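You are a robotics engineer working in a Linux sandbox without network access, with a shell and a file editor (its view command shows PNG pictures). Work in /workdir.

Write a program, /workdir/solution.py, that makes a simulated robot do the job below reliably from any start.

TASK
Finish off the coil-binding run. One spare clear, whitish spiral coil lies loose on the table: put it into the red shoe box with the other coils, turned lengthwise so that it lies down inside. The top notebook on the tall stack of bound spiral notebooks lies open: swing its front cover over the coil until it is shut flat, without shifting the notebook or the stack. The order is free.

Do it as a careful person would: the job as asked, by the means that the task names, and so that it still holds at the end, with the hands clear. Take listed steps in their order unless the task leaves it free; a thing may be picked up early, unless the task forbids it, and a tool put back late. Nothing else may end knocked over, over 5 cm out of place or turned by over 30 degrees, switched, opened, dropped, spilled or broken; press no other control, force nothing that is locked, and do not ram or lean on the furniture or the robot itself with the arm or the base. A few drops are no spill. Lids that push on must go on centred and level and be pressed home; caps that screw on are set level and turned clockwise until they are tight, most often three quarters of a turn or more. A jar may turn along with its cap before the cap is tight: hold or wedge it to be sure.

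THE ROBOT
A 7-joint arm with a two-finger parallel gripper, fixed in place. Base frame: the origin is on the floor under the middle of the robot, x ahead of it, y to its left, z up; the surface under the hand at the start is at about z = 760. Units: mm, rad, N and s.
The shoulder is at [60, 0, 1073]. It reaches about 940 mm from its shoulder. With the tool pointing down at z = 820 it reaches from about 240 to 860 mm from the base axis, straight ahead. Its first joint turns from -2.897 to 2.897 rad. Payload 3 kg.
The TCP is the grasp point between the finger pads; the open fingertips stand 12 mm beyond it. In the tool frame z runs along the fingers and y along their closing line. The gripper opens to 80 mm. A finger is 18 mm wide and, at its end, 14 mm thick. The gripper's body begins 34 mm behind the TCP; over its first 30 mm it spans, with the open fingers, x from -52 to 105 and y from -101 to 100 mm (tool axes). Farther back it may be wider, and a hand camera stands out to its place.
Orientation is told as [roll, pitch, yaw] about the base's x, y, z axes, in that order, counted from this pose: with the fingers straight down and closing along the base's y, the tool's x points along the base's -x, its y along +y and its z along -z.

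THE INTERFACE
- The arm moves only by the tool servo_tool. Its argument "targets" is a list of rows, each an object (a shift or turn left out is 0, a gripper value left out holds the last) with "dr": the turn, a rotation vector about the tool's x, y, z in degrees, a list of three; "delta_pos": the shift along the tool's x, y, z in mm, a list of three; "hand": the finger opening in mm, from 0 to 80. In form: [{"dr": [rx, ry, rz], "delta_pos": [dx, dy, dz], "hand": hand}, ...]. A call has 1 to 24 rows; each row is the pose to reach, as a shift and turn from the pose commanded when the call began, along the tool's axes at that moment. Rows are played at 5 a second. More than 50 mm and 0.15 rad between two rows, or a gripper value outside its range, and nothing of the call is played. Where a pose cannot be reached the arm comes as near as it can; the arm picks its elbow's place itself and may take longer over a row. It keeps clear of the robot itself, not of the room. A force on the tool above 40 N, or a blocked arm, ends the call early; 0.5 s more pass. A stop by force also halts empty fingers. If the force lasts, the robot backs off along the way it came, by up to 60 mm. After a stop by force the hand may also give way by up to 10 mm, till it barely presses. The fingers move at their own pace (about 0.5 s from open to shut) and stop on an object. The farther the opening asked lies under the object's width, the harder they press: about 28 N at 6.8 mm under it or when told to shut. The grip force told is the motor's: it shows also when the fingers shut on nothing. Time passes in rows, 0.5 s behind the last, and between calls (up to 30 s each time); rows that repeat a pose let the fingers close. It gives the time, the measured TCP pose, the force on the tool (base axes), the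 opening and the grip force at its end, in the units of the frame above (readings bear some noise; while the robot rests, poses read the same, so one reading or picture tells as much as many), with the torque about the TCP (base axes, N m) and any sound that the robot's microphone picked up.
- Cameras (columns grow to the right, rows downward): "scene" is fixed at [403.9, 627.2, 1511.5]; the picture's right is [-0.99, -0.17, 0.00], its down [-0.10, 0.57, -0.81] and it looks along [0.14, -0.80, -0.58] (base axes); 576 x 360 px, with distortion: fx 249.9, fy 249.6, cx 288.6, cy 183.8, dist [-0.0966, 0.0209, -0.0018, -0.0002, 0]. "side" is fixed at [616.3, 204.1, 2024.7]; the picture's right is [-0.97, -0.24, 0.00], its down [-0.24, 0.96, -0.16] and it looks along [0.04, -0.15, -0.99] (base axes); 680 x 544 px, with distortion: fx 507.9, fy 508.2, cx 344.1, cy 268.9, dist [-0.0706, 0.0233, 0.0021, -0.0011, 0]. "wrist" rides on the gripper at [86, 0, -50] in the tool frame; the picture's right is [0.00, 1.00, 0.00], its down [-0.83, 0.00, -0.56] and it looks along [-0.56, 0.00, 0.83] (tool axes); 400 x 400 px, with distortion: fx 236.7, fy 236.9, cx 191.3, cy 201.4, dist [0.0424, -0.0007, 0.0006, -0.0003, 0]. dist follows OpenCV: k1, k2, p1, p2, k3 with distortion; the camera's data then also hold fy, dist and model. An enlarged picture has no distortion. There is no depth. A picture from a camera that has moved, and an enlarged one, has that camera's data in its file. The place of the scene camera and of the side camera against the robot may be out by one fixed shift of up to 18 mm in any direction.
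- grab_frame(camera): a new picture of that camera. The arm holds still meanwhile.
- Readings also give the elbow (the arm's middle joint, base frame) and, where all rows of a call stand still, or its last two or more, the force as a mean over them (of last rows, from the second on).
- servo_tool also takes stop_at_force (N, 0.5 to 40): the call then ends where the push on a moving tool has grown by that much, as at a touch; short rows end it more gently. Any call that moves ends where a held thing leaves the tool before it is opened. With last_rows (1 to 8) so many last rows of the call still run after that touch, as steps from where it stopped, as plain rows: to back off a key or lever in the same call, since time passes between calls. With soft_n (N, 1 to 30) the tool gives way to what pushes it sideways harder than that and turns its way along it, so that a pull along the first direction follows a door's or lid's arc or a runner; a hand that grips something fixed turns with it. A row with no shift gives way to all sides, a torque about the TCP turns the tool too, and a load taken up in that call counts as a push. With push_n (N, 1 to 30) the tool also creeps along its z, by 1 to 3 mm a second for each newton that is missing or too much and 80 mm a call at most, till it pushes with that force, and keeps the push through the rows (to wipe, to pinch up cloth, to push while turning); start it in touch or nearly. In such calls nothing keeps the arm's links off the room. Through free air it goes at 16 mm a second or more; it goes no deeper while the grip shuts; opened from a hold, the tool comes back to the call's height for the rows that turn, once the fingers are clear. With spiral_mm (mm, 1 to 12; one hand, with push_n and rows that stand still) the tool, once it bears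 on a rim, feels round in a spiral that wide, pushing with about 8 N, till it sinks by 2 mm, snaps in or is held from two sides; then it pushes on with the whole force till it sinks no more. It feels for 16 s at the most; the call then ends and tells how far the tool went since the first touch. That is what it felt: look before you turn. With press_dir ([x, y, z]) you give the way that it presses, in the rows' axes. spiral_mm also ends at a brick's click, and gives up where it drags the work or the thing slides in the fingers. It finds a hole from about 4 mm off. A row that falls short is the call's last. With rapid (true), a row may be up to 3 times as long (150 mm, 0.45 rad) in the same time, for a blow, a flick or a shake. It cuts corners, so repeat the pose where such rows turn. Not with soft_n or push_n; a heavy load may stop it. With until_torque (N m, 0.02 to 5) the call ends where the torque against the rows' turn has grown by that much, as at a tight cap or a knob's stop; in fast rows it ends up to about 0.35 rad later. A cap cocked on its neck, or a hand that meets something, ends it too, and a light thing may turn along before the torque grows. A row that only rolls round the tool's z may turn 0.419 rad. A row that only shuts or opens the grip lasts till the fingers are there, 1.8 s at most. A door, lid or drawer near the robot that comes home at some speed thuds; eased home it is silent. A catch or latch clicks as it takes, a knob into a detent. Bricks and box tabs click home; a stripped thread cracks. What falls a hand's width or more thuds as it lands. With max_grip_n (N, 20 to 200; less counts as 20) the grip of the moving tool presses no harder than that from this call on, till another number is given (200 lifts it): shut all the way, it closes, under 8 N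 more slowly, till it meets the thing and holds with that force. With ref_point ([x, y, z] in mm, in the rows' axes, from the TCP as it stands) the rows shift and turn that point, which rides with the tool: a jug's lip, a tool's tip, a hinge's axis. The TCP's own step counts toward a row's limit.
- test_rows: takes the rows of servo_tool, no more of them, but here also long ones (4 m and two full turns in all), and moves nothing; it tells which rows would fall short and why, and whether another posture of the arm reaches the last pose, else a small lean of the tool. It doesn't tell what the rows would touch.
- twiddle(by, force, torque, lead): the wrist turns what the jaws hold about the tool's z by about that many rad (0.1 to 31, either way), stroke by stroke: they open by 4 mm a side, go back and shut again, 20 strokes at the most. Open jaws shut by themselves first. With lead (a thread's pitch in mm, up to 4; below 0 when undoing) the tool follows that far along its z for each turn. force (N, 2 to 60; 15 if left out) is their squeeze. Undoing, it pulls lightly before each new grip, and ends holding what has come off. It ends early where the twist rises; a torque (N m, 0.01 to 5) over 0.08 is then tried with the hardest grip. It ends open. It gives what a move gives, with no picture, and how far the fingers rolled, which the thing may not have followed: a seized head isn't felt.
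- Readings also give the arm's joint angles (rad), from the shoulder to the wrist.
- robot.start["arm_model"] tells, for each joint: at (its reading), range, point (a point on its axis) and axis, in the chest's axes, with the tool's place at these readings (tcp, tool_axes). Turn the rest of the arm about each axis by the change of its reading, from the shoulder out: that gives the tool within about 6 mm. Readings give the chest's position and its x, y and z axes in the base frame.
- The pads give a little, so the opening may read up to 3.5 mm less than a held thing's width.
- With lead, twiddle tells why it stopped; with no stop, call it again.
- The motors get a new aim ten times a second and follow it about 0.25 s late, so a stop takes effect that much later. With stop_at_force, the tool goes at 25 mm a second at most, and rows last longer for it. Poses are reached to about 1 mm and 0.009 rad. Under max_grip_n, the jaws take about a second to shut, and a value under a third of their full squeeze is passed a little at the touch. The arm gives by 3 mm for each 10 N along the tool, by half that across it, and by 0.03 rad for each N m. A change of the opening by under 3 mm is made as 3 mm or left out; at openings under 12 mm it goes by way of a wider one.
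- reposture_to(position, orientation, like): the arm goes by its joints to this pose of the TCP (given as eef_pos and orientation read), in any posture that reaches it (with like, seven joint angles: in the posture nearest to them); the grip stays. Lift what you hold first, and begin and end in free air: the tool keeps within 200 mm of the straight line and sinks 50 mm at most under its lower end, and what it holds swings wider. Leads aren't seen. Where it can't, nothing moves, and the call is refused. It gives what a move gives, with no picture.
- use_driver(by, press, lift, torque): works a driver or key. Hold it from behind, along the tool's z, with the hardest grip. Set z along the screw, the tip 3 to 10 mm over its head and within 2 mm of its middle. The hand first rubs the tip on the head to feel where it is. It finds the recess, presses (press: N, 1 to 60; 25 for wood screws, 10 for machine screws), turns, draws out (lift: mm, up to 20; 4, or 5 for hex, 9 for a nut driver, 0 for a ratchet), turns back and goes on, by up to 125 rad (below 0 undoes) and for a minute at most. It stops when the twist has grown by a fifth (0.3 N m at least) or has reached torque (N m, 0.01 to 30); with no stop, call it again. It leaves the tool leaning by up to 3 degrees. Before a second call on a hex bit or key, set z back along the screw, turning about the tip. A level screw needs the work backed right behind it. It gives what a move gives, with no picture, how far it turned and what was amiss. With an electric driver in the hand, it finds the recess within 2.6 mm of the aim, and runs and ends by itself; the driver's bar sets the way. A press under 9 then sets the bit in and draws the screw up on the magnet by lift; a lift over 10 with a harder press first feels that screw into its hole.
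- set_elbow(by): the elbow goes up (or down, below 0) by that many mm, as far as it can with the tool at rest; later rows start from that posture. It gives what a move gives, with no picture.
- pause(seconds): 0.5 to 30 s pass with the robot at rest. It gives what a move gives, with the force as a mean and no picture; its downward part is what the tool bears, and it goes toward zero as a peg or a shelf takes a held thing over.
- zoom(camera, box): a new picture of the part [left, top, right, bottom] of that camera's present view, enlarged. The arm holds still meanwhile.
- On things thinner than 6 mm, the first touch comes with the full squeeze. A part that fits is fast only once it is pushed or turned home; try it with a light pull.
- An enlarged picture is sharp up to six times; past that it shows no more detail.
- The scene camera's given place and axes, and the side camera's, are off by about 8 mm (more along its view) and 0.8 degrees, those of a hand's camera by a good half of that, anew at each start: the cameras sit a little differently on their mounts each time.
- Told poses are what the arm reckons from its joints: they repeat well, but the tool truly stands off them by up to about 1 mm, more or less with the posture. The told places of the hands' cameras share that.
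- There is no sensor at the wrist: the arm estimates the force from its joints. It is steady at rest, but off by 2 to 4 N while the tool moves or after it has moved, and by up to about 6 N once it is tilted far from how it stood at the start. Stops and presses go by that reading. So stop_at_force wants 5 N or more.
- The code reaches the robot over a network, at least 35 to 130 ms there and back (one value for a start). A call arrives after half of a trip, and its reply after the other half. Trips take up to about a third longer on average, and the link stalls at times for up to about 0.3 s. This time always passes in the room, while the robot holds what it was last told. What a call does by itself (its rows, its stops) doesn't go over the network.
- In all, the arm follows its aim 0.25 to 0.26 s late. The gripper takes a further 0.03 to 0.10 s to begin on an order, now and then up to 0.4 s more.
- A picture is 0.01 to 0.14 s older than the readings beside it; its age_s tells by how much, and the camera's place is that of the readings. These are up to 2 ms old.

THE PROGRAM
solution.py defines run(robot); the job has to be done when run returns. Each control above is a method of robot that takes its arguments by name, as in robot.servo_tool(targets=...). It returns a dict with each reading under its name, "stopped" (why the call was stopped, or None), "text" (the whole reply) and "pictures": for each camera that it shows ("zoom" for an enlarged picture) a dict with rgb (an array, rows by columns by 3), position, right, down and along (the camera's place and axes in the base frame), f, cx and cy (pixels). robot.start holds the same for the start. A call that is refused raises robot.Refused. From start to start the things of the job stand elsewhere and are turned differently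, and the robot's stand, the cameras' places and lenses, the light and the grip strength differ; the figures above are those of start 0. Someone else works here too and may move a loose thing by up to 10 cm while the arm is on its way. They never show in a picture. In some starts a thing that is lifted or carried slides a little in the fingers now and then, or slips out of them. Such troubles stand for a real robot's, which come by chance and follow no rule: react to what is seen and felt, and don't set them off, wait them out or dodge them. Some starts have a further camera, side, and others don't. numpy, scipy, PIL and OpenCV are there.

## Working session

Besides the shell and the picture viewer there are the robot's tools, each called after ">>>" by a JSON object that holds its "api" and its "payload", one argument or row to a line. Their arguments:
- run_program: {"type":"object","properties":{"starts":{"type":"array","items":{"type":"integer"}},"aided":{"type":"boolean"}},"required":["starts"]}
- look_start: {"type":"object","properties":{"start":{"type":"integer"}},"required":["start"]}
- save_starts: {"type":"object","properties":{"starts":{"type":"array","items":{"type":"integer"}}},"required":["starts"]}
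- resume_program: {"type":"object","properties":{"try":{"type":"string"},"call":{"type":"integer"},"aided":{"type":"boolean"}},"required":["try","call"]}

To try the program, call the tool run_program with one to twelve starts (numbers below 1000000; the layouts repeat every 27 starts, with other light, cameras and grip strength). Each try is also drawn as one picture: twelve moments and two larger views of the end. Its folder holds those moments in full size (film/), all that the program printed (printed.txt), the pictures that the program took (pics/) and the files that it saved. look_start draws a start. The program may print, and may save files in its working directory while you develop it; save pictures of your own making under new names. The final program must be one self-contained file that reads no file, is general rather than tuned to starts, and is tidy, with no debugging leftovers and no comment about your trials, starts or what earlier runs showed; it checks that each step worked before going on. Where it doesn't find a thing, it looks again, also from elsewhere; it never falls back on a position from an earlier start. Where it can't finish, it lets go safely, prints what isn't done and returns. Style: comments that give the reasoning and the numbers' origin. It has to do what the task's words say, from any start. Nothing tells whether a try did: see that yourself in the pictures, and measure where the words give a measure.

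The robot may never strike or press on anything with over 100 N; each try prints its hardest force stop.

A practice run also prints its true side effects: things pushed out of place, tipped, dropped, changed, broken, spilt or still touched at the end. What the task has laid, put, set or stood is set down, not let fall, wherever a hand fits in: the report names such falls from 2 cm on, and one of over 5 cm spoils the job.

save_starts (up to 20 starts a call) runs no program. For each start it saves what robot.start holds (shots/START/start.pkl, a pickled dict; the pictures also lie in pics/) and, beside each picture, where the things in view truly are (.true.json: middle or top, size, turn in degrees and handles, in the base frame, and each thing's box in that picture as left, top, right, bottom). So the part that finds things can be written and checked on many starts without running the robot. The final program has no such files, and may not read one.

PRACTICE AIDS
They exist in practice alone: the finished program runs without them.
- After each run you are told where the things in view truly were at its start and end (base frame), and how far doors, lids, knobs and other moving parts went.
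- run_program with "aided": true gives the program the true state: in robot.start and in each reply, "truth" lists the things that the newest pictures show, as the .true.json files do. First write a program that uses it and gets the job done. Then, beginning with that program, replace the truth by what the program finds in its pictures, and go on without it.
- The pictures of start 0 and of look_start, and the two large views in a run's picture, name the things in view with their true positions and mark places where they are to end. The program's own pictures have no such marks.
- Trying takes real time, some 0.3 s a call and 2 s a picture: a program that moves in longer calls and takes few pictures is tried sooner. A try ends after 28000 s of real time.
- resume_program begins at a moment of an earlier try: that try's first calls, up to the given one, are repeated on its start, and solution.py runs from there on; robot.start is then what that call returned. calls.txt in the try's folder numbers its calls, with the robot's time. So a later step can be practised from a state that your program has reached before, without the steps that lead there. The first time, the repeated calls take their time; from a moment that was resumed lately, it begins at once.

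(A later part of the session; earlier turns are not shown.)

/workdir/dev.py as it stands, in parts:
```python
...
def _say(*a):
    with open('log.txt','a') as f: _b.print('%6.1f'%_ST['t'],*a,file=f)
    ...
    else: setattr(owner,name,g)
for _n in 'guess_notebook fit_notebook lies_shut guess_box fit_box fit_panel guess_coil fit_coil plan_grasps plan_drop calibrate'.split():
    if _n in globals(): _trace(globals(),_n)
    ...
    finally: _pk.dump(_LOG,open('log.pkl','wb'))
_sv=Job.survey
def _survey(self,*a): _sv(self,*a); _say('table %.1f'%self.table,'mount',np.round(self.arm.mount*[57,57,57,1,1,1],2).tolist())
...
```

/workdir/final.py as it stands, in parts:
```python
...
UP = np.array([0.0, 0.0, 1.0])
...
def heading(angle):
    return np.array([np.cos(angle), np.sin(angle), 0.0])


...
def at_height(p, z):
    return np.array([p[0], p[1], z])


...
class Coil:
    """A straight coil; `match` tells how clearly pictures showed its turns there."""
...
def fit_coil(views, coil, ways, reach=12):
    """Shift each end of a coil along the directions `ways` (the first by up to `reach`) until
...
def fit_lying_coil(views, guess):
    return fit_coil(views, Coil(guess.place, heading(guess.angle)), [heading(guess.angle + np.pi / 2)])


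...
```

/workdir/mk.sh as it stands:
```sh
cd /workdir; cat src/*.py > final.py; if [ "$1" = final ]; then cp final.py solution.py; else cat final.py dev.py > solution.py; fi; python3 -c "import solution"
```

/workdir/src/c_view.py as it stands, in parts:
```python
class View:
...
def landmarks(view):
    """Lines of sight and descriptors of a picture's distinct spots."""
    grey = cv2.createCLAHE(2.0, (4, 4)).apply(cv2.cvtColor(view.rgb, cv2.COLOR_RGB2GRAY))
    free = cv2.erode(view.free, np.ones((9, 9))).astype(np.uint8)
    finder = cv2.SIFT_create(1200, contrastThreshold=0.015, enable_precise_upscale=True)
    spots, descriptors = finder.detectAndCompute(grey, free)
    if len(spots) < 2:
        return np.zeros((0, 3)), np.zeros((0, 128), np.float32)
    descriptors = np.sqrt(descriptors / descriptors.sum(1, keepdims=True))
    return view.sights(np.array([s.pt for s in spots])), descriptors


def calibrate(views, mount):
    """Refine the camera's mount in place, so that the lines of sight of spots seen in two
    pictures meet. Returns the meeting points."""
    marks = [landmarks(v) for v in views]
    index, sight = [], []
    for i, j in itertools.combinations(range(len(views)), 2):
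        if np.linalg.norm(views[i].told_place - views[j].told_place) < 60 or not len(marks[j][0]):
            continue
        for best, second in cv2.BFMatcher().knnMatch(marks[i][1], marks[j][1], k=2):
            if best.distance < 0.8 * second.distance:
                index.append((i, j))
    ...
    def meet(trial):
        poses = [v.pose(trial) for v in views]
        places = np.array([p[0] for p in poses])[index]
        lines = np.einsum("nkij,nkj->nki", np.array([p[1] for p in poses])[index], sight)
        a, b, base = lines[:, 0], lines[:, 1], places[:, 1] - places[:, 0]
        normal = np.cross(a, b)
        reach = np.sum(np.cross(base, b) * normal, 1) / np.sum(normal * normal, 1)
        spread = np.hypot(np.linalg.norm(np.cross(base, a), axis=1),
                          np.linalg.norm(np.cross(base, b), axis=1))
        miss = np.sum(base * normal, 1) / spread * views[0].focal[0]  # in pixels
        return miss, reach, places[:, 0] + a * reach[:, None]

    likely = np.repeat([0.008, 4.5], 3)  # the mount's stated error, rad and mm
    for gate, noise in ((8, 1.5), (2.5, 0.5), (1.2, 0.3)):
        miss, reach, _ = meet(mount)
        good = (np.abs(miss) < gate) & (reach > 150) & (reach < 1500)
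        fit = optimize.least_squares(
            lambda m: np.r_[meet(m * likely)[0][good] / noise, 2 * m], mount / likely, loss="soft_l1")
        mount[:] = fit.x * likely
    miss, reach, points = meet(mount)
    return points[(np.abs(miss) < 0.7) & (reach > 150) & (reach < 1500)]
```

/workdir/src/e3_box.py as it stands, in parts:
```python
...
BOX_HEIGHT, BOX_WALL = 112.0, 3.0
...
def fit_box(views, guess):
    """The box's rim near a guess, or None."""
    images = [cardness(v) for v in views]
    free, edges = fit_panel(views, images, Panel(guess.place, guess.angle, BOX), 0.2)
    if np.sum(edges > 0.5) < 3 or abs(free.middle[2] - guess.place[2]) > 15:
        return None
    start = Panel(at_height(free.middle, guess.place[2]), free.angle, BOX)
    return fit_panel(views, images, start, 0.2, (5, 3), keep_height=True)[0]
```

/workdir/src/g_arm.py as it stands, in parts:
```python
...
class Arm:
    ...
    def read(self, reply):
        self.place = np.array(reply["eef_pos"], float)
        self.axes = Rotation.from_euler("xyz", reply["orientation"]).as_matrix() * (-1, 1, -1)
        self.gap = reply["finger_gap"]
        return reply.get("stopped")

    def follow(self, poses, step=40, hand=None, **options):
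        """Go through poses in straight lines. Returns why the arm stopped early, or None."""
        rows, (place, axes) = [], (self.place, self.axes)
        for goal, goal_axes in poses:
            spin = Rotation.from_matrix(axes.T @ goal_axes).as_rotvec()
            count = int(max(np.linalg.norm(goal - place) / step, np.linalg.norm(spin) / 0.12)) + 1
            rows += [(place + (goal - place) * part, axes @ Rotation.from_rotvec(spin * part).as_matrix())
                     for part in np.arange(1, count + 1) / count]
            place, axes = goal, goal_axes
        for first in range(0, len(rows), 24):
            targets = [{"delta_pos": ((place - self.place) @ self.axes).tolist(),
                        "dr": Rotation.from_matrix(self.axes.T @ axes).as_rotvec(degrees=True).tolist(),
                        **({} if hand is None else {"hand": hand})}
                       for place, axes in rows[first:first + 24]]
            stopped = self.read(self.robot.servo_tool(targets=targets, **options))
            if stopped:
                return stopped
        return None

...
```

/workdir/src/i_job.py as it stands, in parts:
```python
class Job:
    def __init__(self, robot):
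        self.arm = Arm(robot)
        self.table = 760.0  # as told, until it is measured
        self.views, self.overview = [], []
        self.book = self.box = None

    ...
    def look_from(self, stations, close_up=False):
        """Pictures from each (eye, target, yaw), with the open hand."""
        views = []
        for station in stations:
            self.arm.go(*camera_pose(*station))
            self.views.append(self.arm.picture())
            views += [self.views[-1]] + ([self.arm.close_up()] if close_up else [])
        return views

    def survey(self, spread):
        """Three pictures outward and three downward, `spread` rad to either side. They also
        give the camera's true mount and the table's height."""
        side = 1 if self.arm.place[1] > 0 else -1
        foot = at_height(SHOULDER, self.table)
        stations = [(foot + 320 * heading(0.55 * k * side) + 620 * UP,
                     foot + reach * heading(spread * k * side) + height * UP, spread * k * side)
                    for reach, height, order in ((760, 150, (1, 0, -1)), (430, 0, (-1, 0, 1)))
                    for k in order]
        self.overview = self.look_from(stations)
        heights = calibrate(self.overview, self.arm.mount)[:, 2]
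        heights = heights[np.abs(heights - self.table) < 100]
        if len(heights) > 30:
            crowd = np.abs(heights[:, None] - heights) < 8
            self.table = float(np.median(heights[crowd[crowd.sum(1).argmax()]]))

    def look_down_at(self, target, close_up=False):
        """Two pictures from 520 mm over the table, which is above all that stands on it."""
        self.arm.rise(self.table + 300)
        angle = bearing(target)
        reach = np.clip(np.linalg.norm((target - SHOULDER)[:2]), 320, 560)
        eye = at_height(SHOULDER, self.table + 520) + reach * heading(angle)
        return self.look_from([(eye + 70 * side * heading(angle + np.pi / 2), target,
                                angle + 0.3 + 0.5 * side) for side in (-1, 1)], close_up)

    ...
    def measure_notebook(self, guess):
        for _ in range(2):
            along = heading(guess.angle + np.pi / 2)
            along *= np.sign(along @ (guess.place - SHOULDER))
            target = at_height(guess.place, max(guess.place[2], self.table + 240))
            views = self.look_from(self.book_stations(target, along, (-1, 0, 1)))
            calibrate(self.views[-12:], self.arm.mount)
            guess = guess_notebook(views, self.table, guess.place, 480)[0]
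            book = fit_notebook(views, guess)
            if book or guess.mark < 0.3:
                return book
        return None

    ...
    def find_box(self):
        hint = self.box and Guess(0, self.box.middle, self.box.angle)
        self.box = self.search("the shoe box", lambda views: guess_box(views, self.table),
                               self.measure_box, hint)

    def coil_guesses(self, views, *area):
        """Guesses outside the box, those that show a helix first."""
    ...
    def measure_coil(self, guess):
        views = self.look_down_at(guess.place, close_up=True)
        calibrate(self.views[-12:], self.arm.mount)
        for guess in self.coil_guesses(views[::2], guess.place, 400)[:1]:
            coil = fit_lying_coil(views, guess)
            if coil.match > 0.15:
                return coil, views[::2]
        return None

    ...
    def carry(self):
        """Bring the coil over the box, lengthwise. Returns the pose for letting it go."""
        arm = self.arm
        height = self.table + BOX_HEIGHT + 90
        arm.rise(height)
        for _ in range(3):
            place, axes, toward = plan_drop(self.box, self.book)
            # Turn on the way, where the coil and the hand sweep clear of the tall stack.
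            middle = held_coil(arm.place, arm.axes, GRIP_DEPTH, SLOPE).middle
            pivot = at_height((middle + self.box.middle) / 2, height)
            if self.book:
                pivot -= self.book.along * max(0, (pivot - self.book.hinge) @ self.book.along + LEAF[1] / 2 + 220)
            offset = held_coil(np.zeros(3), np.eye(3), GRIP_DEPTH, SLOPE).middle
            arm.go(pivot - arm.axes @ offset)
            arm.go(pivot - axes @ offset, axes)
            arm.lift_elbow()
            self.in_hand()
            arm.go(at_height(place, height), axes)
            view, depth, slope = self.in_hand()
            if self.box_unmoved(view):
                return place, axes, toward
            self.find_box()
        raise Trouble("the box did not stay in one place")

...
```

>>> {"api": "run_program", "payload": {
  "starts": [3,5],
  "aided": true
}}

```text
start 3: the program ran to its end; ended at 151 s after 105 calls; force stops 0; side effects: none; picture: runs/010_start3/film.png
truly, at the start (base frame, mm): binding coil middle [635.0, 338.0, 775.0], turned -1.0 degrees; shoe box middle [372.0, -24.0, 816.0], turned -71.0 degrees; notebook cover middle [853.0, 158.0, 1012.0], turned to 180.0 degrees (shut 0.0, open 180.0)
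truly, at the end (base frame, mm): binding coil middle [635.0, 338.0, 775.0], turned -1.0 degrees; shoe box middle [372.0, -24.0, 816.0], turned -71.0 degrees; notebook cover middle [849.0, -68.0, 1028.0], turned to -0.0 degrees (shut 0.0, open 180.0); punch lever middle [600.0, -590.0, 1019.0], turned to -0.0 degrees (shut 0.0, open 62.0); spiral notebook middle [847.0, -85.0, 1003.0], turned 89.0 degrees
truly, parts that move: notebook cover turns from 0 (shut) to 180 (open) degrees: 180 at the start, -0 to 180 on the way, -0 at the end; punch lever turns from 0 (shut) to 62 (open) degrees: -0 at the start, -0 to -0 on the way, -0 at the end
Not done: putting the coil in the box (the shoe box was not found).

start 5: the program ran to its end; ended at 132 s after 104 calls; force stops 0; side effects: none; picture: runs/010_start5/film.png
truly, at the start (base frame, mm): binding coil middle [688.0, -210.0, 775.0], turned -46.0 degrees; shoe box middle [265.0, -394.0, 816.0], turned -76.0 degrees; notebook cover middle [715.0, -491.0, 1012.0], turned to 180.0 degrees (shut 0.0, open 180.0)
truly, at the end (base frame, mm): binding coil middle [688.0, -210.0, 775.0], turned -46.0 degrees; shoe box middle [265.0, -394.0, 816.0], turned -76.0 degrees; notebook cover middle [552.0, -648.0, 1028.0], turned to -0.0 degrees (shut 0.0, open 180.0); paper offcut middle [683.0, -235.0, 760.0], its own corners [[712.0, -304.0, 760.0], [663.0, -164.0, 760.0], [654.0, -167.0, 760.0], [703.0, -307.0, 760.0]], 100% lying open; paper offcut middle [901.0, 76.0, 760.0], its own corners [[921.0, 143.0, 760.0], [872.0, 12.0, 760.0], [881.0, 9.0, 760.0], [929.0, 140.0, 760.0]], 100% lying open; punched notebook middle [1025.0, -72.0, 836.0], turned 45.0 degrees; punched notebook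 middle [1025.0, -70.0, 819.0], turned 46.0 degrees; paper offcut middle [919.0, 89.0, 760.0], its own corners [[954.0, 91.0, 760.0], [884.0, 96.0, 760.0], [884.0, 87.0, 760.0], [953.0, 82.0, 760.0]], 100% lying open; long notebook middle [821.0, -348.0, 818.0], turned -45.0 degrees; long notebook middle [814.0, -341.0, 805.0], turned -45.0 degrees; punched notebook middle [1028.0, -70.0, 802.0], turned 47.0 degrees; long notebook middle [820.0, -341.0, 792.0], turned -45.0 degrees; punched notebook middle [1025.0, -71.0, 785.0], turned 46.0 degrees; long notebook middle [818.0, -340.0, 779.0], turned -44.0 degrees; punched notebook middle [1019.0, -61.0, 768.0], turned 47.0 degrees; long notebook middle [818.0, -338.0, 766.0], turned -44.0 degrees
truly, parts that move: notebook cover turns from 0 (shut) to 180 (open) degrees: 180 at the start, -0 to 180 on the way, -0 at the end
Not done: putting the coil in the box (it could not be brought there).
```

```bash
cd /workdir && grep -v '      \. ' runs/010_start3/log.txt | grep -v truth | cut -c1-230 | head -50; echo; grep -v '      \. ' runs/010_start5/log.txt | grep -v truth | cut -c1-230 | sed -n 10,45p
```

```text
  12.8 calibrate -> arr(205, 3)
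  12.8 table 829.1 mount [0.17, 0.28, -0.44, 2.81, 1.7, -4.13]
  12.8 guess_notebook -> [G(0.68 [ 830.    48.  1029.1] 90°), G(0.67 [ 862.    48.  1004.1] 90°), G(0.62 [894.   56.  979.1] 90°)]
  22.9 calibrate -> arr(551, 3)
  22.9 guess_notebook -> [G(0.87 [ 862.    40.  1004.1] 90°), G(0.83 [ 838.    40.  1029.1] 90°), G(0.79 [886.   40.  979.1] 90°)]
  22.9 fit_panel -> [Panel([ 850.1  -61.8 1030.1] 89.0°), [1.0, 1.0, 1.0, 1.0]]
  22.9 fit_panel -> [Panel([ 853.   148.7 1014.1] 89.0°), [1.0, 1.0, 0.93, 0.97]]
  22.9 fit_notebook -> Book([ 851.    43.7 1022.1] -1.0°)
  32.0 feel -> 0.83
  46.7 swing_cover -> None
  51.0 lies_shut -> True
  51.9 guess_box -> [G(0.28 [354.  -30.  941.1] 16°), G(0.25 [ 570.  -870.   941.1] 92°), G(0.20 [ 654.  -480.   941.1] 0°)]
  57.1 guess_box -> [G(0.17 [342.  -12.  941.1] 16°), G(0.17 [702.  306.  941.1] 92°), G(0.15 [702.   12.  941.1] 80°)]
  57.1 fit_panel -> [Panel([374.2 -24.9 873.1] 18.8°), [1.0, 0.66, 0.0, 0.66]]
  57.1 fit_box -> None
  62.0 guess_box -> [G(0.18 [348.  -12.  941.1] 16°), G(0.15 [702.  240.  941.1] 0°), G(0.12 [702.   24.  941.1] 84°)]
  62.0 fit_panel -> [Panel([374.3 -24.2 873.9] 18.8°), [1.0, 0.72, 0.0, 0.72]]
  62.0 fit_box -> None
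  68.4 guess_box -> [G(0.27 [ 588.  -948.   941.1] 96°), G(0.13 [ 804.  -534.   941.1] 20°), G(0.12 [ 630.  -588.   941.1] 16°)]
  68.4 fit_panel -> [Panel([ 581.9 -948.1  951.6] 89.9°), [0.35, 0.35, 0.0, 0.29]]
  68.4 fit_box -> None
  72.5 guess_box -> [G(0.26 [ 588.  -948.   941.1] 96°), G(0.08 [ 654.  -804.   941.1] 40°), G(0.08 [  870.  -1146.    941.1] 128°)]
  72.5 fit_panel -> [Panel([ 578.8 -929.3  951. ] 90.0°), [0.4, 0.38, 0.0, 0.31]]
  72.5 fit_box -> None
  85.8 calibrate -> arr(237, 3)
  85.8 table 817.5 mount [-0.13, 0.1, -0.31, 1.4, 3.55, -4.54]
  85.8 guess_box -> [G(0.30 [360.  -30.  929.5] 16°), G(0.24 [ 444.  -516.   929.5] 88°), G(0.23 [ 756.  -450.   929.5] 92°)]
  91.8 guess_box -> [G(0.19 [354.  -18.  929.5] 20°), G(0.16 [720.  306.  929.5] 88°), G(0.14 [708.   18.  929.5] 80°)]
  91.8 fit_panel -> [Panel([380.1 -22.9 868.1] 18.8°), [1.0, 0.42, 0.0, 0.5]]
  91.8 fit_box -> None
  96.7 guess_box -> [G(0.19 [354.  -18.  929.5] 20°), G(0.16 [714.  312.  929.5] 88°), G(0.13 [702.   24.  929.5] 80°)]
  96.7 fit_panel -> [Panel([380.5 -23.3 867.2] 18.8°), [1.0, 0.42, 0.0, 0.5]]
  96.7 fit_box -> None
 103.9 guess_box -> [G(0.19 [ 774.  -528.   929.5] 80°), G(0.12 [ 624.  -486.   929.5] 16°), G(0.10 [ 462.  -582.   929.5] 88°)]
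 103.9 fit_panel -> [Panel([ 777.2 -524.7  896. ] 90.1°), [0.03, 0.16, 0.28, 0.42]]
 103.9 fit_box -> None
 108.5 guess_box -> [G(0.29 [ 678.  -516.   929.5] 0°), G(0.22 [ 858.  -516.   929.5] 0°), G(0.15 [ 558.  -864.   929.5] 0°)]
 108.5 fit_panel -> [Panel([ 700.4 -523.6  914.7] 0.5°), [0.5, 0.26, 0.0, 0.2]]
 108.5 fit_box -> None
 125.9 calibrate -> arr(28, 3)
 125.9 table 817.5 mount [0.32, -0.12, -0.12, 1.6, -1.9, -0.77]
 125.9 guess_box -> [G(0.35 [354.  -30.  929.5] 16°), G(0.35 [ 744.  -492.   929.5] 92°), G(0.27 [ 570.  -888.   929.5] 92°)]
 132.1 guess_box -> [G(0.19 [348.  -24.  929.5] 20°), G(0.16 [714.  300.  929.5] 88°), G(0.15 [702.    6.  929.5] 80°)]
 132.1 fit_panel -> [Panel([369.2 -27.4 877.4] 18.4°), [1.0, 0.81, 0.0, 1.0]]
 132.1 fit_box -> None
 137.1 guess_box -> [G(0.20 [348.  -24.  929.5] 20°), G(0.16 [708.  300.  929.5] 88°), G(0.16 [696.   12.  929.5] 80°)]
 137.1 fit_panel -> [Panel([368.8 -27.5 879.6] 18.5°), [0.99, 0.81, 0.0, 0.98]]
 137.1 fit_box -> None
 143.0 guess_box -> [G(0.22 [ 672.  -510.   929.5] 0°), G(0.21 [ 846.  -510.   929.5] 0°), G(0.14 [ 540.  -852.   929.5] 0°)]
 143.0 fit_panel -> [Panel([ 683.  -518.9  918.3] 0.2°), [0.5, 0.24, 0.19, 0.18]]

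  45.5 swing_cover -> None
  49.9 lies_shut -> True
  50.8 guess_box -> [G(0.54 [ 270.  -396.   866.6] 16°), G(0.17 [ 204.  -900.   866.6] 40°), G(0.14 [906.   54.  866.6] 48°)]
  56.8 guess_box -> [G(0.60 [ 270.  -396.   866.6] 16°), G(0.13 [ 456.  -342.   866.6] 16°), G(0.12 [ 426.  -552.   866.6] 124°)]
  56.8 fit_panel -> [Panel([ 268.2 -396.   874.1] 14.3°), [1.0, 0.88, 1.0, 0.86]]
  56.8 fit_panel -> [Panel([ 270.8 -393.4  866.6] 14.5°), [1.0, 1.0, 0.0, 0.08]]
  56.8 fit_box -> Panel([ 270.8 -393.4  866.6] 14.5°)
  56.8 guess_coil -> [G(0.40 [ 702.  -208.   769.6] 45°), G(0.24 [990.   48.  769.6] 54°), G(0.21 [ 894.  -304.   769.6] 45°)]
  56.8 fit_coil -> Coil([ 694.2 -211.7  769.6] 44.7° el 0.0 m=0.25)
  56.8 fit_coil -> Coil([976.7  32.1 769.6] 56.0° el 0.0 m=0.00)
  56.8 fit_coil -> Coil([ 887.3 -301.8  769.6] 47.7° el 0.0 m=-0.00)
  56.8 fit_coil -> Coil([ 962.3 -104.5  769.6] 139.0° el 0.0 m=0.00)
  63.9 calibrate -> arr(1782, 3)
  63.9 guess_coil -> [G(0.36 [ 686.  -216.   769.6] 45°), G(0.15 [1030.  -176.   769.6] 135°), G(0.14 [ 866.  -296.   769.6] 42°)]
  63.9 fit_coil -> Coil([ 690.9 -210.4  769.6] 44.7° el 0.0 m=0.26)
  63.9 fit_coil -> Coil([1028.4 -172.6  769.6] 132.6° el 0.0 m=0.00)
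  63.9 fit_coil -> Coil([ 860.2 -290.   769.6] 45.4° el 0.0 m=0.01)
  63.9 fit_coil -> Coil([ 768.7 -497.8  769.6] 129.4° el 0.0 m=0.00)
  63.9 fit_coil -> Coil([ 690.9 -210.4  769.6] 44.6° el 0.0 m=0.29)
  66.4 plan_grasps -> [[[ 762.1 -140.2  769.6], R(x[-0.74, -0.66, 0.15] z[0.13, -0.35, -0.93])], [[ 762.1 -140.2  769.6], R(x[-0.73, -0.67, 0.15] z[0.04, -0.27, -0.96])], [[ 619.8 -280.7  769.6], R(x[0.67, 0.73, 0.15] z[0.35, -0.1
  68.3 fit_coil -> Coil([ 689.4 -213.5  769.6] 44.7° el 0.0 m=0.31)
  70.2 fit_coil -> Coil([ 684.3 -217.9  769.6] 45.0° el 0.0 m=0.13)
  71.4 pick -> False
  77.9 calibrate -> arr(2146, 3)
  77.9 guess_coil -> [G(0.38 [ 686.9 -214.4  769.6] 45°), G(0.15 [ 866.9 -294.4  769.6] 45°), G(0.12 [ 982.9 -122.4  769.6] 138°)]
  77.9 fit_coil -> Coil([ 690.4 -210.2  769.6] 44.6° el 0.0 m=0.26)
  77.9 fit_coil -> Coil([ 850.6 -308.7  769.6] 45.3° el 0.0 m=0.01)
  77.9 fit_coil -> Coil([ 987.  -108.3  769.6] 138.7° el 0.0 m=0.00)
  77.9 fit_coil -> Coil([ 768.2 -497.5  769.6] 129.6° el 0.0 m=0.00)
  77.9 fit_coil -> Coil([ 689.7 -210.8  769.6] 44.6° el 0.0 m=0.31)
  80.4 plan_grasps -> [[[ 760.9 -140.6  769.6], R(x[-0.74, -0.66, 0.15] z[0.13, -0.35, -0.93])], [[ 760.9 -140.6  769.6], R(x[-0.73, -0.67, 0.15] z[0.04, -0.27, -0.96])], [[ 618.6 -281.1  769.6], R(x[0.67, 0.73, 0.15] z[0.35, -0.1
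  82.1 fit_coil -> Coil([ 689.3 -213.6  769.6] 44.9° el 0.0 m=0.32)
  83.4 fit_coil -> Coil([ 660.9 -242.7  769.6] 45.3° el 0.0 m=0.24)
  84.6 pick -> False
  91.1 calibrate -> arr(2458, 3)
  91.1 guess_coil -> [G(0.34 [ 697.7 -206.8  769.6] 45°), G(0.14 [ 841.7 -318.8  769.6] 45°), G(0.10 [ 973.7 -118.8  769.6] 138°)]
```

```bash
cd /workdir && python3 - <<'EOF'
s=open('src/i_job.py').read()
a=s.index('        heights = calibrate(self.overview'); b=s.index('    def look_down_at')
s=s[:a]+'\n'+s[b:]
s=s.replace('''        """Three pictures outward and three downward, `spread` rad to either side. They also
        give the camera's true mount and the table's height."""''','''        """Three pictures outward and three downward, `spread` rad to either side."""''')
s=s.replace('''            calibrate(self.views[-12:], self.arm.mount)
''','').replace('''        calibrate(self.views[-12:], self.arm.mount)
''','')
s=s.replace('''        """Pictures from each (eye, target, yaw), with the open hand."""
        views = []
''','''        """Pictures from each (eye, target, yaw). The first 16 or so calibrate the mount."""
        views, calibrating = [], len(self.views) < 16
''').replace('''if close_up else [])
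''','''if close_up else [])
        if calibrating:
            calibrate(self.views, self.arm.mount)
''')
s=s.replace("self.table = 760.0  # as told, until it is measured","self.table = 760.0  # as told; the box's rim checks it")
s=s.replace('''            coil = fit_lying_coil(views, guess)
''','''            coil = fit_coil(views, Coil(guess.place, heading(guess.angle)), [heading(guess.angle + np.pi / 2), UP])
            coil = Coil(coil.middle, at_height(coil.direction, 0), coil.match)
''')
s=s.replace('''self.measure_box, hint)
''','''self.measure_box, hint)
        self.table = self.box.middle[2] - BOX_HEIGHT
''')
open('src/i_job.py','w').write(s)
s=open('src/e3_box.py').read()
s=s.replace('''    """The box's rim near a guess, or None."""''','''    """The box's rim near a guess, or None. Pictures give its height to about 4 mm, so the
    guess's height is kept unless they clearly contradict it."""''')
s=s.replace('''    if np.sum(edges > 0.5) < 3 or abs(free.middle[2] - guess.place[2]) > 15:
        return None
''','''    if np.sum(edges > 0.5) < 3:
        return None
    if abs(free.middle[2] - guess.place[2]) > 12:
        return free
''')
open('src/e3_box.py','w').write(s)
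s=open('src/c_view.py').read()
s=s.replace('''pictures meet. Returns the meeting points."""''','''pictures meet."""''').replace('''        return np.zeros((0, 3))
    index''','''        return
    index''').replace(''', reach, places[:, 0] + a * reach[:, None]''',', reach').replace('miss, reach, _ = meet','miss, reach = meet')
a=s.index('    miss, reach, points = meet(mount)')
s=s[:a]+'\n\n'
open('src/c_view.py','w').write(s)
s=open('dev.py').read()
s=s.replace(' plan_drop calibrate',' plan_drop')
a=s.index('_sv=Job.survey')
s=s[:a]+'''_cal=calibrate
def calibrate(v,m): _cal(v,m); _say('mount',len(v),np.round(m*[57,57,57,1,1,1],2).tolist())
'''
open('dev.py','w').write(s)
EOF
cat > lg.sh <<'EOF'
grep -v '      \. ' $1/log.txt | grep -v '  truth' | grep -v 'm=-\?0.0[01]' | cut -c1-${2:-200}
EOF
sh mk.sh
```

```text
(no output)
```

>>> {"api": "run_program", "payload": {
  "starts": [3,5],
  "aided": true
}}

```text
start 3: the program ran to its end; ended at 111 s after 75 calls; force stops 0; side effects: none; picture: runs/011_start3/film.png
truly, at the start (base frame, mm): binding coil middle [635.0, 338.0, 775.0], turned -1.0 degrees; shoe box middle [372.0, -24.0, 816.0], turned -71.0 degrees; notebook cover middle [853.0, 158.0, 1012.0], turned to 180.0 degrees (shut 0.0, open 180.0)
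truly, at the end (base frame, mm): binding coil middle [356.0, 17.0, 778.0], turned -70.0 degrees; shoe box middle [372.0, -24.0, 816.0], turned -71.0 degrees; notebook cover middle [849.0, -68.0, 1028.0], turned to -0.0 degrees (shut 0.0, open 180.0); binding coil middle [349.0, 41.0, 778.0], turned -71.0 degrees; binding coil middle [364.0, -8.0, 778.0], turned -69.0 degrees; binding coil middle [382.0, -39.0, 778.0], turned -71.0 degrees; binding coil middle [388.0, -82.0, 778.0], turned -71.0 degrees
truly, parts that move: notebook cover turns from 0 (shut) to 180 (open) degrees: 180 at the start, -0 to 180 on the way, -0 at the end

start 5: the program ran to its end; ended at 110 s after 75 calls; force stops 0; side effects: none; picture: runs/011_start5/film.png
truly, at the start (base frame, mm): binding coil middle [688.0, -210.0, 775.0], turned -46.0 degrees; shoe box middle [265.0, -394.0, 816.0], turned -76.0 degrees; notebook cover middle [715.0, -491.0, 1012.0], turned to 180.0 degrees (shut 0.0, open 180.0)
truly, at the end (base frame, mm): binding coil middle [252.0, -355.0, 778.0], turned -74.0 degrees; shoe box middle [265.0, -394.0, 816.0], turned -76.0 degrees; notebook cover middle [552.0, -648.0, 1028.0], turned to -0.0 degrees (shut 0.0, open 180.0); spiral notebook middle [565.0, -636.0, 1020.0], turned -136.0 degrees; spiral notebook middle [539.0, -659.0, 1003.0], turned 44.0 degrees; spiral notebook middle [565.0, -632.0, 986.0], turned -136.0 degrees; spiral notebook middle [542.0, -653.0, 969.0], turned 44.0 degrees; spiral notebook middle [567.0, -627.0, 952.0], turned -136.0 degrees; spiral notebook middle [539.0, -652.0, 936.0], turned 44.0 degrees; spiral notebook middle [565.0, -626.0, 919.0], turned -136.0 degrees; spiral notebook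 middle [541.0, -648.0, 902.0], turned 44.0 degrees; binding coil middle [272.0, -409.0, 778.0], turned -76.0 degrees; spiral notebook middle [565.0, -621.0, 885.0], turned -136.0 degrees; binding coil middle [257.0, -382.0, 778.0], turned -78.0 degrees; binding coil middle [277.0, -452.0, 778.0], turned -76.0 degrees; binding coil middle [251.0, -326.0, 778.0], turned -76.0 degrees
truly, parts that move: notebook cover turns from 0 (shut) to 180 (open) degrees: 180 at the start, -0 to 180 on the way, -0 at the end
```

```bash
cd /workdir && sh lg.sh runs/011_start3; grep truth runs/011_start3/log.txt | tail -12 | cut -c1-250
```

```text
  12.3 mount 6 [0.19, 0.21, -0.47, 3.43, -0.8, -4.28]
  12.3 guess_notebook -> [G(0.70 [ 846.   48. 1010.] 90°), G(0.65 [886.  56. 985.] 90°), G(0.64 [ 822.   40. 1035.] 90°)]
  21.2 mount 9 [-0.13, 0.2, -0.32, 0.56, -2.17, -4.42]
  21.2 guess_notebook -> [G(0.86 [ 854.   40. 1010.] 90°), G(0.79 [878.  40. 985.] 90°), G(0.73 [ 830.   48. 1035.] 90°)]
  21.2 fit_panel -> [Panel([ 849.   -61.6 1028.8] 88.9°), [1.0, 0.97, 1.0, 0.97]]
  21.2 fit_panel -> [Panel([ 851.2  148.3 1014.2] 89.0°), [1.0, 1.0, 0.86, 0.97]]
  21.2 fit_notebook -> Book([ 849.3   43.4 1022.2] -1.0°)
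  30.0 feel -> 0.84
  44.4 swing_cover -> None
  48.8 mount 11 [-0.18, 0.16, -0.26, -0.04, -2.1, -4.39]
  48.8 lies_shut -> True
  50.9 guess_box -> [G(0.48 [372. -30. 872.] 20°), G(0.33 [ 786. -486.  872.] 88°), G(0.29 [ 660. -888.  872.] 0°)]
  56.1 mount 13 [-0.0, 0.13, -0.27, 0.64, -1.36, -3.25]
  56.1 guess_box -> [G(0.43 [372. -24. 872.] 20°), G(0.14 [732. 318. 872.] 88°), G(0.11 [720.  24. 872.] 80°)]
  56.1 fit_panel -> [Panel([372.8 -25.7 873.4] 18.8°), [1.0, 0.81, 0.0, 1.0]]
  56.1 fit_panel -> [Panel([373.4 -25.5 872. ] 18.8°), [1.0, 0.82, 0.0, 0.99]]
  56.1 fit_box -> Panel([373.4 -25.5 872. ] 18.8°)
  56.1 guess_coil -> [G(0.38 [ 370. -628.  775.] 90°), G(0.37 [634. 344. 775.] 90°), G(0.21 [586. 736. 775.] 99°)]
  56.1 fit_coil -> Coil([635.6 335.9 775. ] 89.1° el 0.0 m=0.16)
  65.4 mount 15 [-0.01, 0.1, -0.3, 1.37, -0.78, -3.49]
  65.4 guess_coil -> [G(0.37 [638. 332. 775.] 90°), G(0.14 [814. 600. 775.] 3°), G(0.09 [826. 420. 775.] 84°)]
  65.4 fit_coil -> Coil([636.6 336.5 775. ] 89.2° el 0.0 m=0.32)
  65.4 fit_coil -> Coil([636.8 337.5 773.3] 89.3° el -0.3 m=0.36)
  68.6 plan_grasps -> [[[638.  437.5 773.3], R(x[-0.07, -0.99, 0.15] z[0.34, -0.16, -0.93])], [[638.  437.5 773.3], R(x[-0.05, -0.99, 0.15] z[0.22, -0.16, -0.96])], [[635.6 237.5 773.3], R(x[-0.04, 0.
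  70.7 fit_coil -> Coil([638.3 338.1 773.3] 89.9° el 0.0 m=0.40)
  72.2 fit_coil -> Coil([637.1 337.2 773.3] 89.5° el 0.0 m=0.34)
  75.4 feel -> 0.19
  75.4 fit_coil -> Coil([637.2 338.1 773.3] 89.8° el 0.0 m=0.29)
  77.7    STOP ['pick'] [633.9, 439.8, 785.7] stopped in row 2: the force on the tool changed by as much as was asked; the commanded pose now lies on the row's line, as far along as the tool got [-0.7
  78.7    STOP ['pick'] [634.0, 439.7, 785.7] stopped in row 1: the force on the tool changed by as much as was asked; the commanded pose now lies on the row's line, as far along as the tool got [-2.0
  78.7 feel -> 18.25
  83.6 pick -> True
  84.9 plan_drop -> [[450.9  45.3 814.9], R(x[-0.92, -0.39, -0.0] z[-0.15, 0.36, -0.92]), [-0.3  0.9  0. ]]
  90.6 in_hand -> [V, 11.89, 0.18]
  92.7 in_hand -> [V, 7.89, 0.23]
  92.7 fit_panel -> [Panel([373.6 -24.1 872. ] 18.6°), [0.88, 0.91, nan, nan]]
  92.7 box_unmoved -> True
  98.7    STOP ['lay_in'] [451.2, 44.6, 814.4] stopped in row 3: the force on the tool changed by as much as was asked; the commanded pose now lies on the row's line, as far along as the tool got [2.6
  99.7    STOP ['lay_in'] [451.2, 44.5, 814.3] stopped in row 1: the force on the tool changed by as much as was asked; the commanded pose now lies on the row's line, as far along as the tool got [0.4
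  99.7 feel -> 9.45
  99.7 in_hand -> [V, 8.28, 0.14]
 111.2 mount 17 [0.07, 0.11, -0.27, 1.3, 0.24, -3.52]
 111.2 fit_coil -> Coil([357.1  16.4 776.3] -159.7° el 0.4 m=0.24)
 111.2 lies_in_box -> True
  65.4    truth [('bind', [635.0, 338.0, 775.0], -1.0), ('shoe', [372.0, -24.0, 816.0], -71.0), ('note', [851.0, 45.0, 1020.0], -0.0)]
  65.4    truth [('bind', [635.0, 338.0, 775.0], -1.0), ('shoe', [372.0, -24.0, 816.0], -71.0), ('note', [851.0, 45.0, 1020.0], -0.0)]
  70.7    truth [('bind', [635.0, 338.0, 775.0], -1.0), ('shoe', [372.0, -24.0, 816.0], -71.0), ('note', [851.0, 45.0, 1020.0], -0.0), ('pape', [650.0, 317.0, 760.0], None), ('pape', [583.0, 690.0, 760.0], None), ('pape', [587.0, 712.0, 760.0], None)
  72.2    truth [('bind', [635.0, 338.0, 775.0], -1.0), ('shoe', [372.0, -24.0, 816.0], -71.0), ('note', [851.0, 45.0, 1020.0], -0.0), ('pape', [650.0, 317.0, 760.0], None), ('long', [817.0, 334.0, 805.0], 0.0), ('long', [826.0, 334.0, 818.0], 0.0), 
  75.4    truth [('bind', [635.0, 338.0, 775.0], -1.0), ('shoe', [372.0, -24.0, 816.0], -71.0), ('note', [851.0, 45.0, 1020.0], -0.0), ('pape', [650.0, 317.0, 760.0], None), ('long', [817.0, 334.0, 805.0], 0.0), ('long', [821.0, 338.0, 792.0], 0.0), 
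  90.6    truth [('bind', [495.0, 160.0, 958.0], -65.0), ('shoe', [372.0, -24.0, 816.0], -71.0), ('note', [851.0, 45.0, 1020.0], -0.0), ('wood', [666.0, 149.0, 761.0], -145.0), ('pape', [650.0, 317.0, 760.0], None), ('long', [826.0, 334.0, 818.0], 0.
  92.7    truth [('bind', [356.0, 16.0, 936.0], -65.0), ('shoe', [372.0, -24.0, 816.0], -71.0), ('note', [851.0, 45.0, 1020.0], -0.0), ('bind', [354.0, 39.0, 778.0], -71.0), ('bind', [362.0, -3.0, 778.0], -71.0), ('bind', [381.0, -42.0, 778.0], -71.0
  99.7    truth [('bind', [356.0, 14.0, 794.0], -67.0), ('shoe', [372.0, -24.0, 816.0], -71.0), ('note', [851.0, 45.0, 1020.0], -0.0), ('bind', [350.0, 41.0, 778.0], -71.0), ('bind', [363.0, -9.0, 778.0], -69.0), ('bind', [381.0, -39.0, 778.0], -71.0
 108.7    truth [('bind', [356.0, 17.0, 778.0], -70.0), ('shoe', [372.0, -24.0, 816.0], -71.0), ('note', [851.0, 45.0, 1020.0], -0.0), ('bind', [388.0, -82.0, 778.0], -71.0), ('bind', [382.0, -39.0, 778.0], -71.0), ('bind', [364.0, -8.0, 778.0], -69.
 108.7    truth [('bind', [356.0, 17.0, 778.0], -70.0), ('shoe', [372.0, -24.0, 816.0], -71.0), ('note', [851.0, 45.0, 1020.0], -0.0), ('bind', [388.0, -82.0, 778.0], -71.0), ('bind', [382.0, -39.0, 778.0], -71.0), ('bind', [364.0, -8.0, 778.0], -69.
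 111.2    truth [('bind', [356.0, 17.0, 778.0], -70.0), ('shoe', [372.0, -24.0, 816.0], -71.0), ('note', [851.0, 45.0, 1020.0], -0.0), ('bind', [349.0, 41.0, 778.0], -71.0), ('bind', [364.0, -8.0, 778.0], -69.0), ('bind', [382.0, -39.0, 778.0], -71.0
 111.2    truth [('bind', [356.0, 17.0, 778.0], -70.0), ('shoe', [372.0, -24.0, 816.0], -71.0), ('note', [851.0, 45.0, 1020.0], -0.0), ('bind', [349.0, 41.0, 778.0], -71.0), ('bind', [364.0, -8.0, 778.0], -69.0), ('bind', [382.0, -39.0, 778.0], -71.0
```

View /workdir/runs/011_start3/film.png

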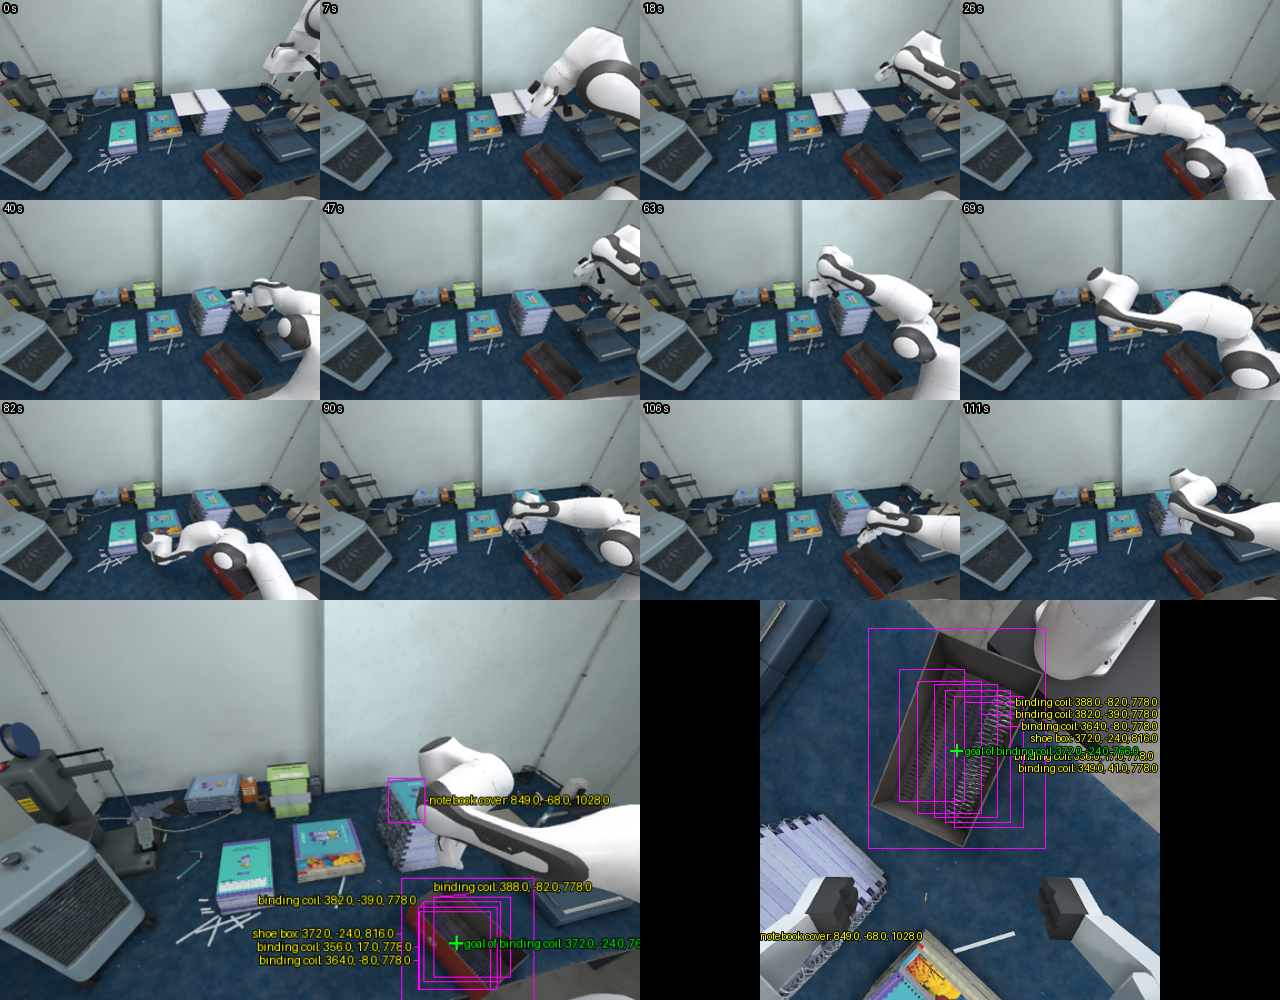

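```bash
cd /workdir && grep '      \. ' runs/011_start3/log.txt | sed 's/servo_tool//' | cut -c1-190
```

```text
   2.2       .  ['look_from'] [394.4, -244.6, 1369.3] q [-0.3, -0.6, -0.14, 1.98, -0.33, 1.41, 0.42] gap 80.0 el [-48.0, 22.0, 1380.0]
   4.5       .  ['look_from'] [479.7, 0.3, 1366.3] q [0.07, -0.59, -0.04, 2.0, -0.04, 1.33, 0.04] gap 80.0 el [-46.8, -10.9, 1381.1]
   6.7       .  ['look_from'] [393.9, 244.2, 1368.5] q [0.46, -0.6, 0.05, 2.0, 0.26, 1.38, -0.37] gap 80.0 el [-40.1, -45.0, 1381.0]
   8.3       .  ['look_from'] [380.0, 228.6, 1318.0] q [0.44, -0.33, 0.1, 1.75, 0.11, 1.91, -0.27] gap 80.0 el [35.1, -2.9, 1398.9]
  10.3       .  ['look_from'] [455.3, -0.2, 1314.7] q [0.15, -0.33, -0.12, 1.75, -0.03, 1.9, 0.04] gap 80.0 el [38.0, -13.1, 1398.9]
  12.3       .  ['look_from'] [378.7, -229.1, 1317.0] q [-0.12, -0.36, -0.35, 1.75, -0.18, 1.92, 0.36] gap 80.0 el [17.9, -24.0, 1396.1]
  18.4       .  ['look_from'] [609.0, -45.3, 1334.5] q [0.23, -0.25, -0.33, 1.79, 0.15, 1.18, -0.5] gap 80.0 el [62.9, -26.2, 1399.0]
  19.8       .  ['look_from'] [684.3, 47.6, 1286.0] q [0.25, -0.01, -0.17, 1.65, -0.03, 1.12, 0.1] gap 80.0 el [139.1, 5.8, 1390.1]
  21.2       .  ['look_from'] [608.3, 141.8, 1333.3] q [0.33, -0.17, 0.02, 1.72, -0.33, 1.24, 0.76] gap 80.0 el [87.0, 10.9, 1398.0]
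  23.2       . set_elbow ['swing_cover'] [608.3, 142.0, 1333.4] q [0.33, -0.17, 0.02, 1.72, -0.32, 1.24, 0.75] gap 80.0 el [87.0, 10.9, 1398.0]
  25.8       .  ['swing_cover'] [731.0, 303.1, 1136.4] q [0.62, 0.65, 0.09, 1.2, -1.16, 1.57, 0.58] gap 43.9 el [264.9, 155.1, 1274.9]
  27.1       .  ['swing_cover'] [731.9, 302.6, 1014.7] q [0.62, 0.76, 0.07, 1.3, -1.17, 1.47, 0.77] gap 43.9 el [281.9, 164.9, 1247.0]
  30.0       .  ['swing_cover'] [729.7, 243.4, 1016.5] q [0.56, 0.62, 0.04, 1.51, -1.2, 1.37, 0.81] gap 43.9 el [272.1, 136.0, 1281.2]
  35.4       .  ['swing_cover'] [726.1, -12.7, 1212.3] q [-0.04, 0.05, -0.03, 1.83, 0.42, 0.77, -0.2] gap 43.9 el [157.0, -5.9, 1385.0]
  36.5       .  ['swing_cover'] [725.0, -58.3, 1188.8] q [-0.12, 0.09, -0.06, 1.83, 0.68, 0.84, -0.4] gap 43.9 el [167.9, -17.9, 1380.9]
  40.5       .  ['swing_cover'] [723.1, -141.6, 1070.7] q [-0.34, 0.34, -0.09, 1.8, 1.23, 1.15, -0.77] gap 43.9 el [230.0, -68.1, 1342.8]
  43.0       .  ['swing_cover'] [721.6, -187.2, 1064.3] q [-0.4, 0.41, -0.11, 1.71, 1.23, 1.25, -0.78] gap 43.9 el [241.9, -88.0, 1329.0]
  44.4       .  ['swing_cover'] [721.7, -188.0, 1194.0] q [-0.41, 0.31, -0.13, 1.58, 1.15, 1.35, -0.55] gap 80.0 el [215.0, -78.1, 1350.0]
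  46.8       .  ['look_from'] [609.0, -152.6, 1354.9] q [-0.28, -0.14, -0.08, 1.63, 0.3, 1.3, -0.73] gap 80.0 el [94.9, -17.2, 1397.0]
  48.8       .  ['look_from'] [611.2, 37.8, 1355.5] q [-0.25, -0.23, 0.34, 1.73, -0.15, 1.22, 0.49] gap 80.0 el [69.1, 26.2, 1397.8]
  50.9       . set_elbow ['stow_coil'] [611.2, 37.9, 1355.5] q [-0.25, -0.24, 0.33, 1.73, -0.15, 1.22, 0.48] gap 80.0 el [69.1, 26.2, 1397.8]
  53.7       .  ['look_from'] [432.1, -104.9, 1200.2] q [-0.31, -0.27, -0.04, 1.99, 0.13, 1.83, -0.07] gap 80.0 el [54.0, -1.0, 1400.0]
  56.1       .  ['look_from'] [431.4, 67.1, 1196.3] q [0.0, -0.32, 0.28, 2.06, -0.21, 1.8, -0.44] gap 80.0 el [34.9, 22.8, 1398.0]
  62.9       .  ['look_from'] [643.4, 264.7, 1216.7] q [0.13, 0.46, 0.36, 1.06, 0.02, 1.8, 0.09] gap 80.0 el [265.1, 56.0, 1321.1]
  65.4       .  ['look_from'] [538.5, 408.6, 1210.1] q [0.46, 0.36, 0.49, 1.26, -0.51, 1.73, -0.4] gap 80.0 el [204.9, 113.9, 1341.9]
  68.6       . set_elbow ['pick'] [538.2, 408.8, 1210.1] q [0.46, 0.36, 0.49, 1.26, -0.51, 1.73, -0.4] gap 80.0 el [204.9, 113.9, 1341.9]
  70.7       .  ['pick'] [564.5, 472.6, 977.3] q [0.42, 0.53, 0.48, 1.67, -0.73, 1.01, -0.29] gap 48.1 el [247.1, 127.1, 1309.0]
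  72.2       .  ['pick'] [601.4, 455.2, 875.7] q [0.44, 0.71, 0.39, 1.63, -0.83, 0.87, -0.24] gap 48.1 el [286.8, 140.2, 1262.1]
  75.4       .  ['pick'] [623.0, 444.6, 814.9] q [0.44, 0.84, 0.34, 1.56, -0.88, 0.8, -0.23] gap 48.1 el [308.0, 148.0, 1225.0]
  77.7       .  ['pick'] [633.9, 439.8, 785.7] q [0.45, 0.91, 0.31, 1.51, -0.9, 0.77, -0.23] gap 48.1 el [316.9, 153.0, 1203.9]
  78.7       .  ['pick'] [634.0, 439.7, 785.7] q [0.45, 0.91, 0.31, 1.51, -0.9, 0.77, -0.23] gap 48.1 el [316.9, 153.0, 1203.9]
  79.5       .  ['pick'] [634.1, 439.7, 785.5] q [0.45, 0.91, 0.31, 1.51, -0.9, 0.76, -0.24] gap 48.1 el [318.0, 151.9, 1204.2]
  82.4       .  ['pick'] [634.8, 439.2, 782.6] q [0.46, 0.92, 0.3, 1.51, -0.9, 0.76, -0.23] gap 29.0 el [318.0, 152.9, 1201.9]
  83.6       .  ['pick'] [621.4, 445.1, 819.0] q [0.45, 0.83, 0.33, 1.57, -0.88, 0.79, -0.23] gap 29.0 el [305.0, 148.9, 1229.0]
  84.9       .  ['carry'] [621.6, 444.5, 961.6] q [0.4, 0.6, 0.41, 1.59, -0.73, 0.97, -0.38] gap 29.0 el [269.0, 125.1, 1291.1]
  86.8       .  ['carry'] [492.0, 260.2, 970.2] q [0.18, -0.04, 0.42, 2.46, -0.57, 0.61, -0.48] gap 28.8 el [114.2, 44.0, 1392.0]
  89.8       .  ['carry'] [588.9, 189.1, 984.7] q [-0.01, 0.18, 0.26, 2.08, 0.42, 0.99, -0.41] gap 28.8 el [197.1, 20.1, 1369.0]
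  90.6       . set_elbow ['carry'] [588.8, 189.1, 984.5] q [-0.01, 0.19, 0.26, 2.08, 0.42, 0.99, -0.41] gap 28.8 el [197.1, 20.1, 1369.0]
  92.7       .  ['carry'] [450.2, 45.8, 962.2] q [-0.14, -0.2, 0.13, 2.59, 0.47, 0.98, -0.74] gap 28.8 el [77.1, 8.0, 1398.8]
  94.1       .  ['lay_in'] [451.6, 45.9, 905.0] q [-0.13, -0.07, 0.13, 2.62, 0.52, 0.82, -0.8] gap 28.5 el [121.9, 3.0, 1394.0]
  98.7       .  ['lay_in'] [451.2, 44.6, 814.4] q [-0.12, 0.2, 0.15, 2.6, 0.64, 0.59, -0.94] gap 28.8 el [202.9, -4.9, 1367.0]
  99.7       .  ['lay_in'] [451.2, 44.5, 814.3] q [-0.12, 0.2, 0.15, 2.6, 0.64, 0.59, -0.95] gap 28.8 el [202.9, -4.9, 1367.0]
 102.1       .  ['lay_in'] [451.2, 45.1, 814.6] q [-0.12, 0.2, 0.15, 2.6, 0.64, 0.59, -0.94] gap 37.7 el [203.1, -4.1, 1366.9]
 103.6       .  ['lay_in'] [450.4, 44.0, 999.7] q [-0.14, -0.28, 0.1, 2.56, 0.44, 1.08, -0.69] gap 37.7 el [54.2, 9.9, 1399.0]
 105.8       .  ['lay_in'] [450.6, 44.1, 999.8] q [-0.14, -0.28, 0.1, 2.55, 0.45, 1.08, -0.69] gap 79.6 el [54.3, 9.1, 1399.0]
 106.7       .  ['look_down_at'] [450.9, 44.6, 1060.4] q [-0.14, -0.36, 0.09, 2.47, 0.42, 1.24, -0.63] gap 79.6 el [26.2, 12.0, 1398.0]
 108.7       .  ['look_from'] [435.2, -101.2, 1201.6] q [-0.34, -0.26, 0.0, 1.98, 0.14, 1.83, -0.08] gap 79.6 el [57.0, 1.2, 1400.0]
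 111.2       .  ['look_from'] [429.5, 72.8, 1195.5] q [-0.02, -0.33, 0.32, 2.06, -0.21, 1.79, -0.45] gap 79.6 el [32.0, 26.0, 1397.0]
```

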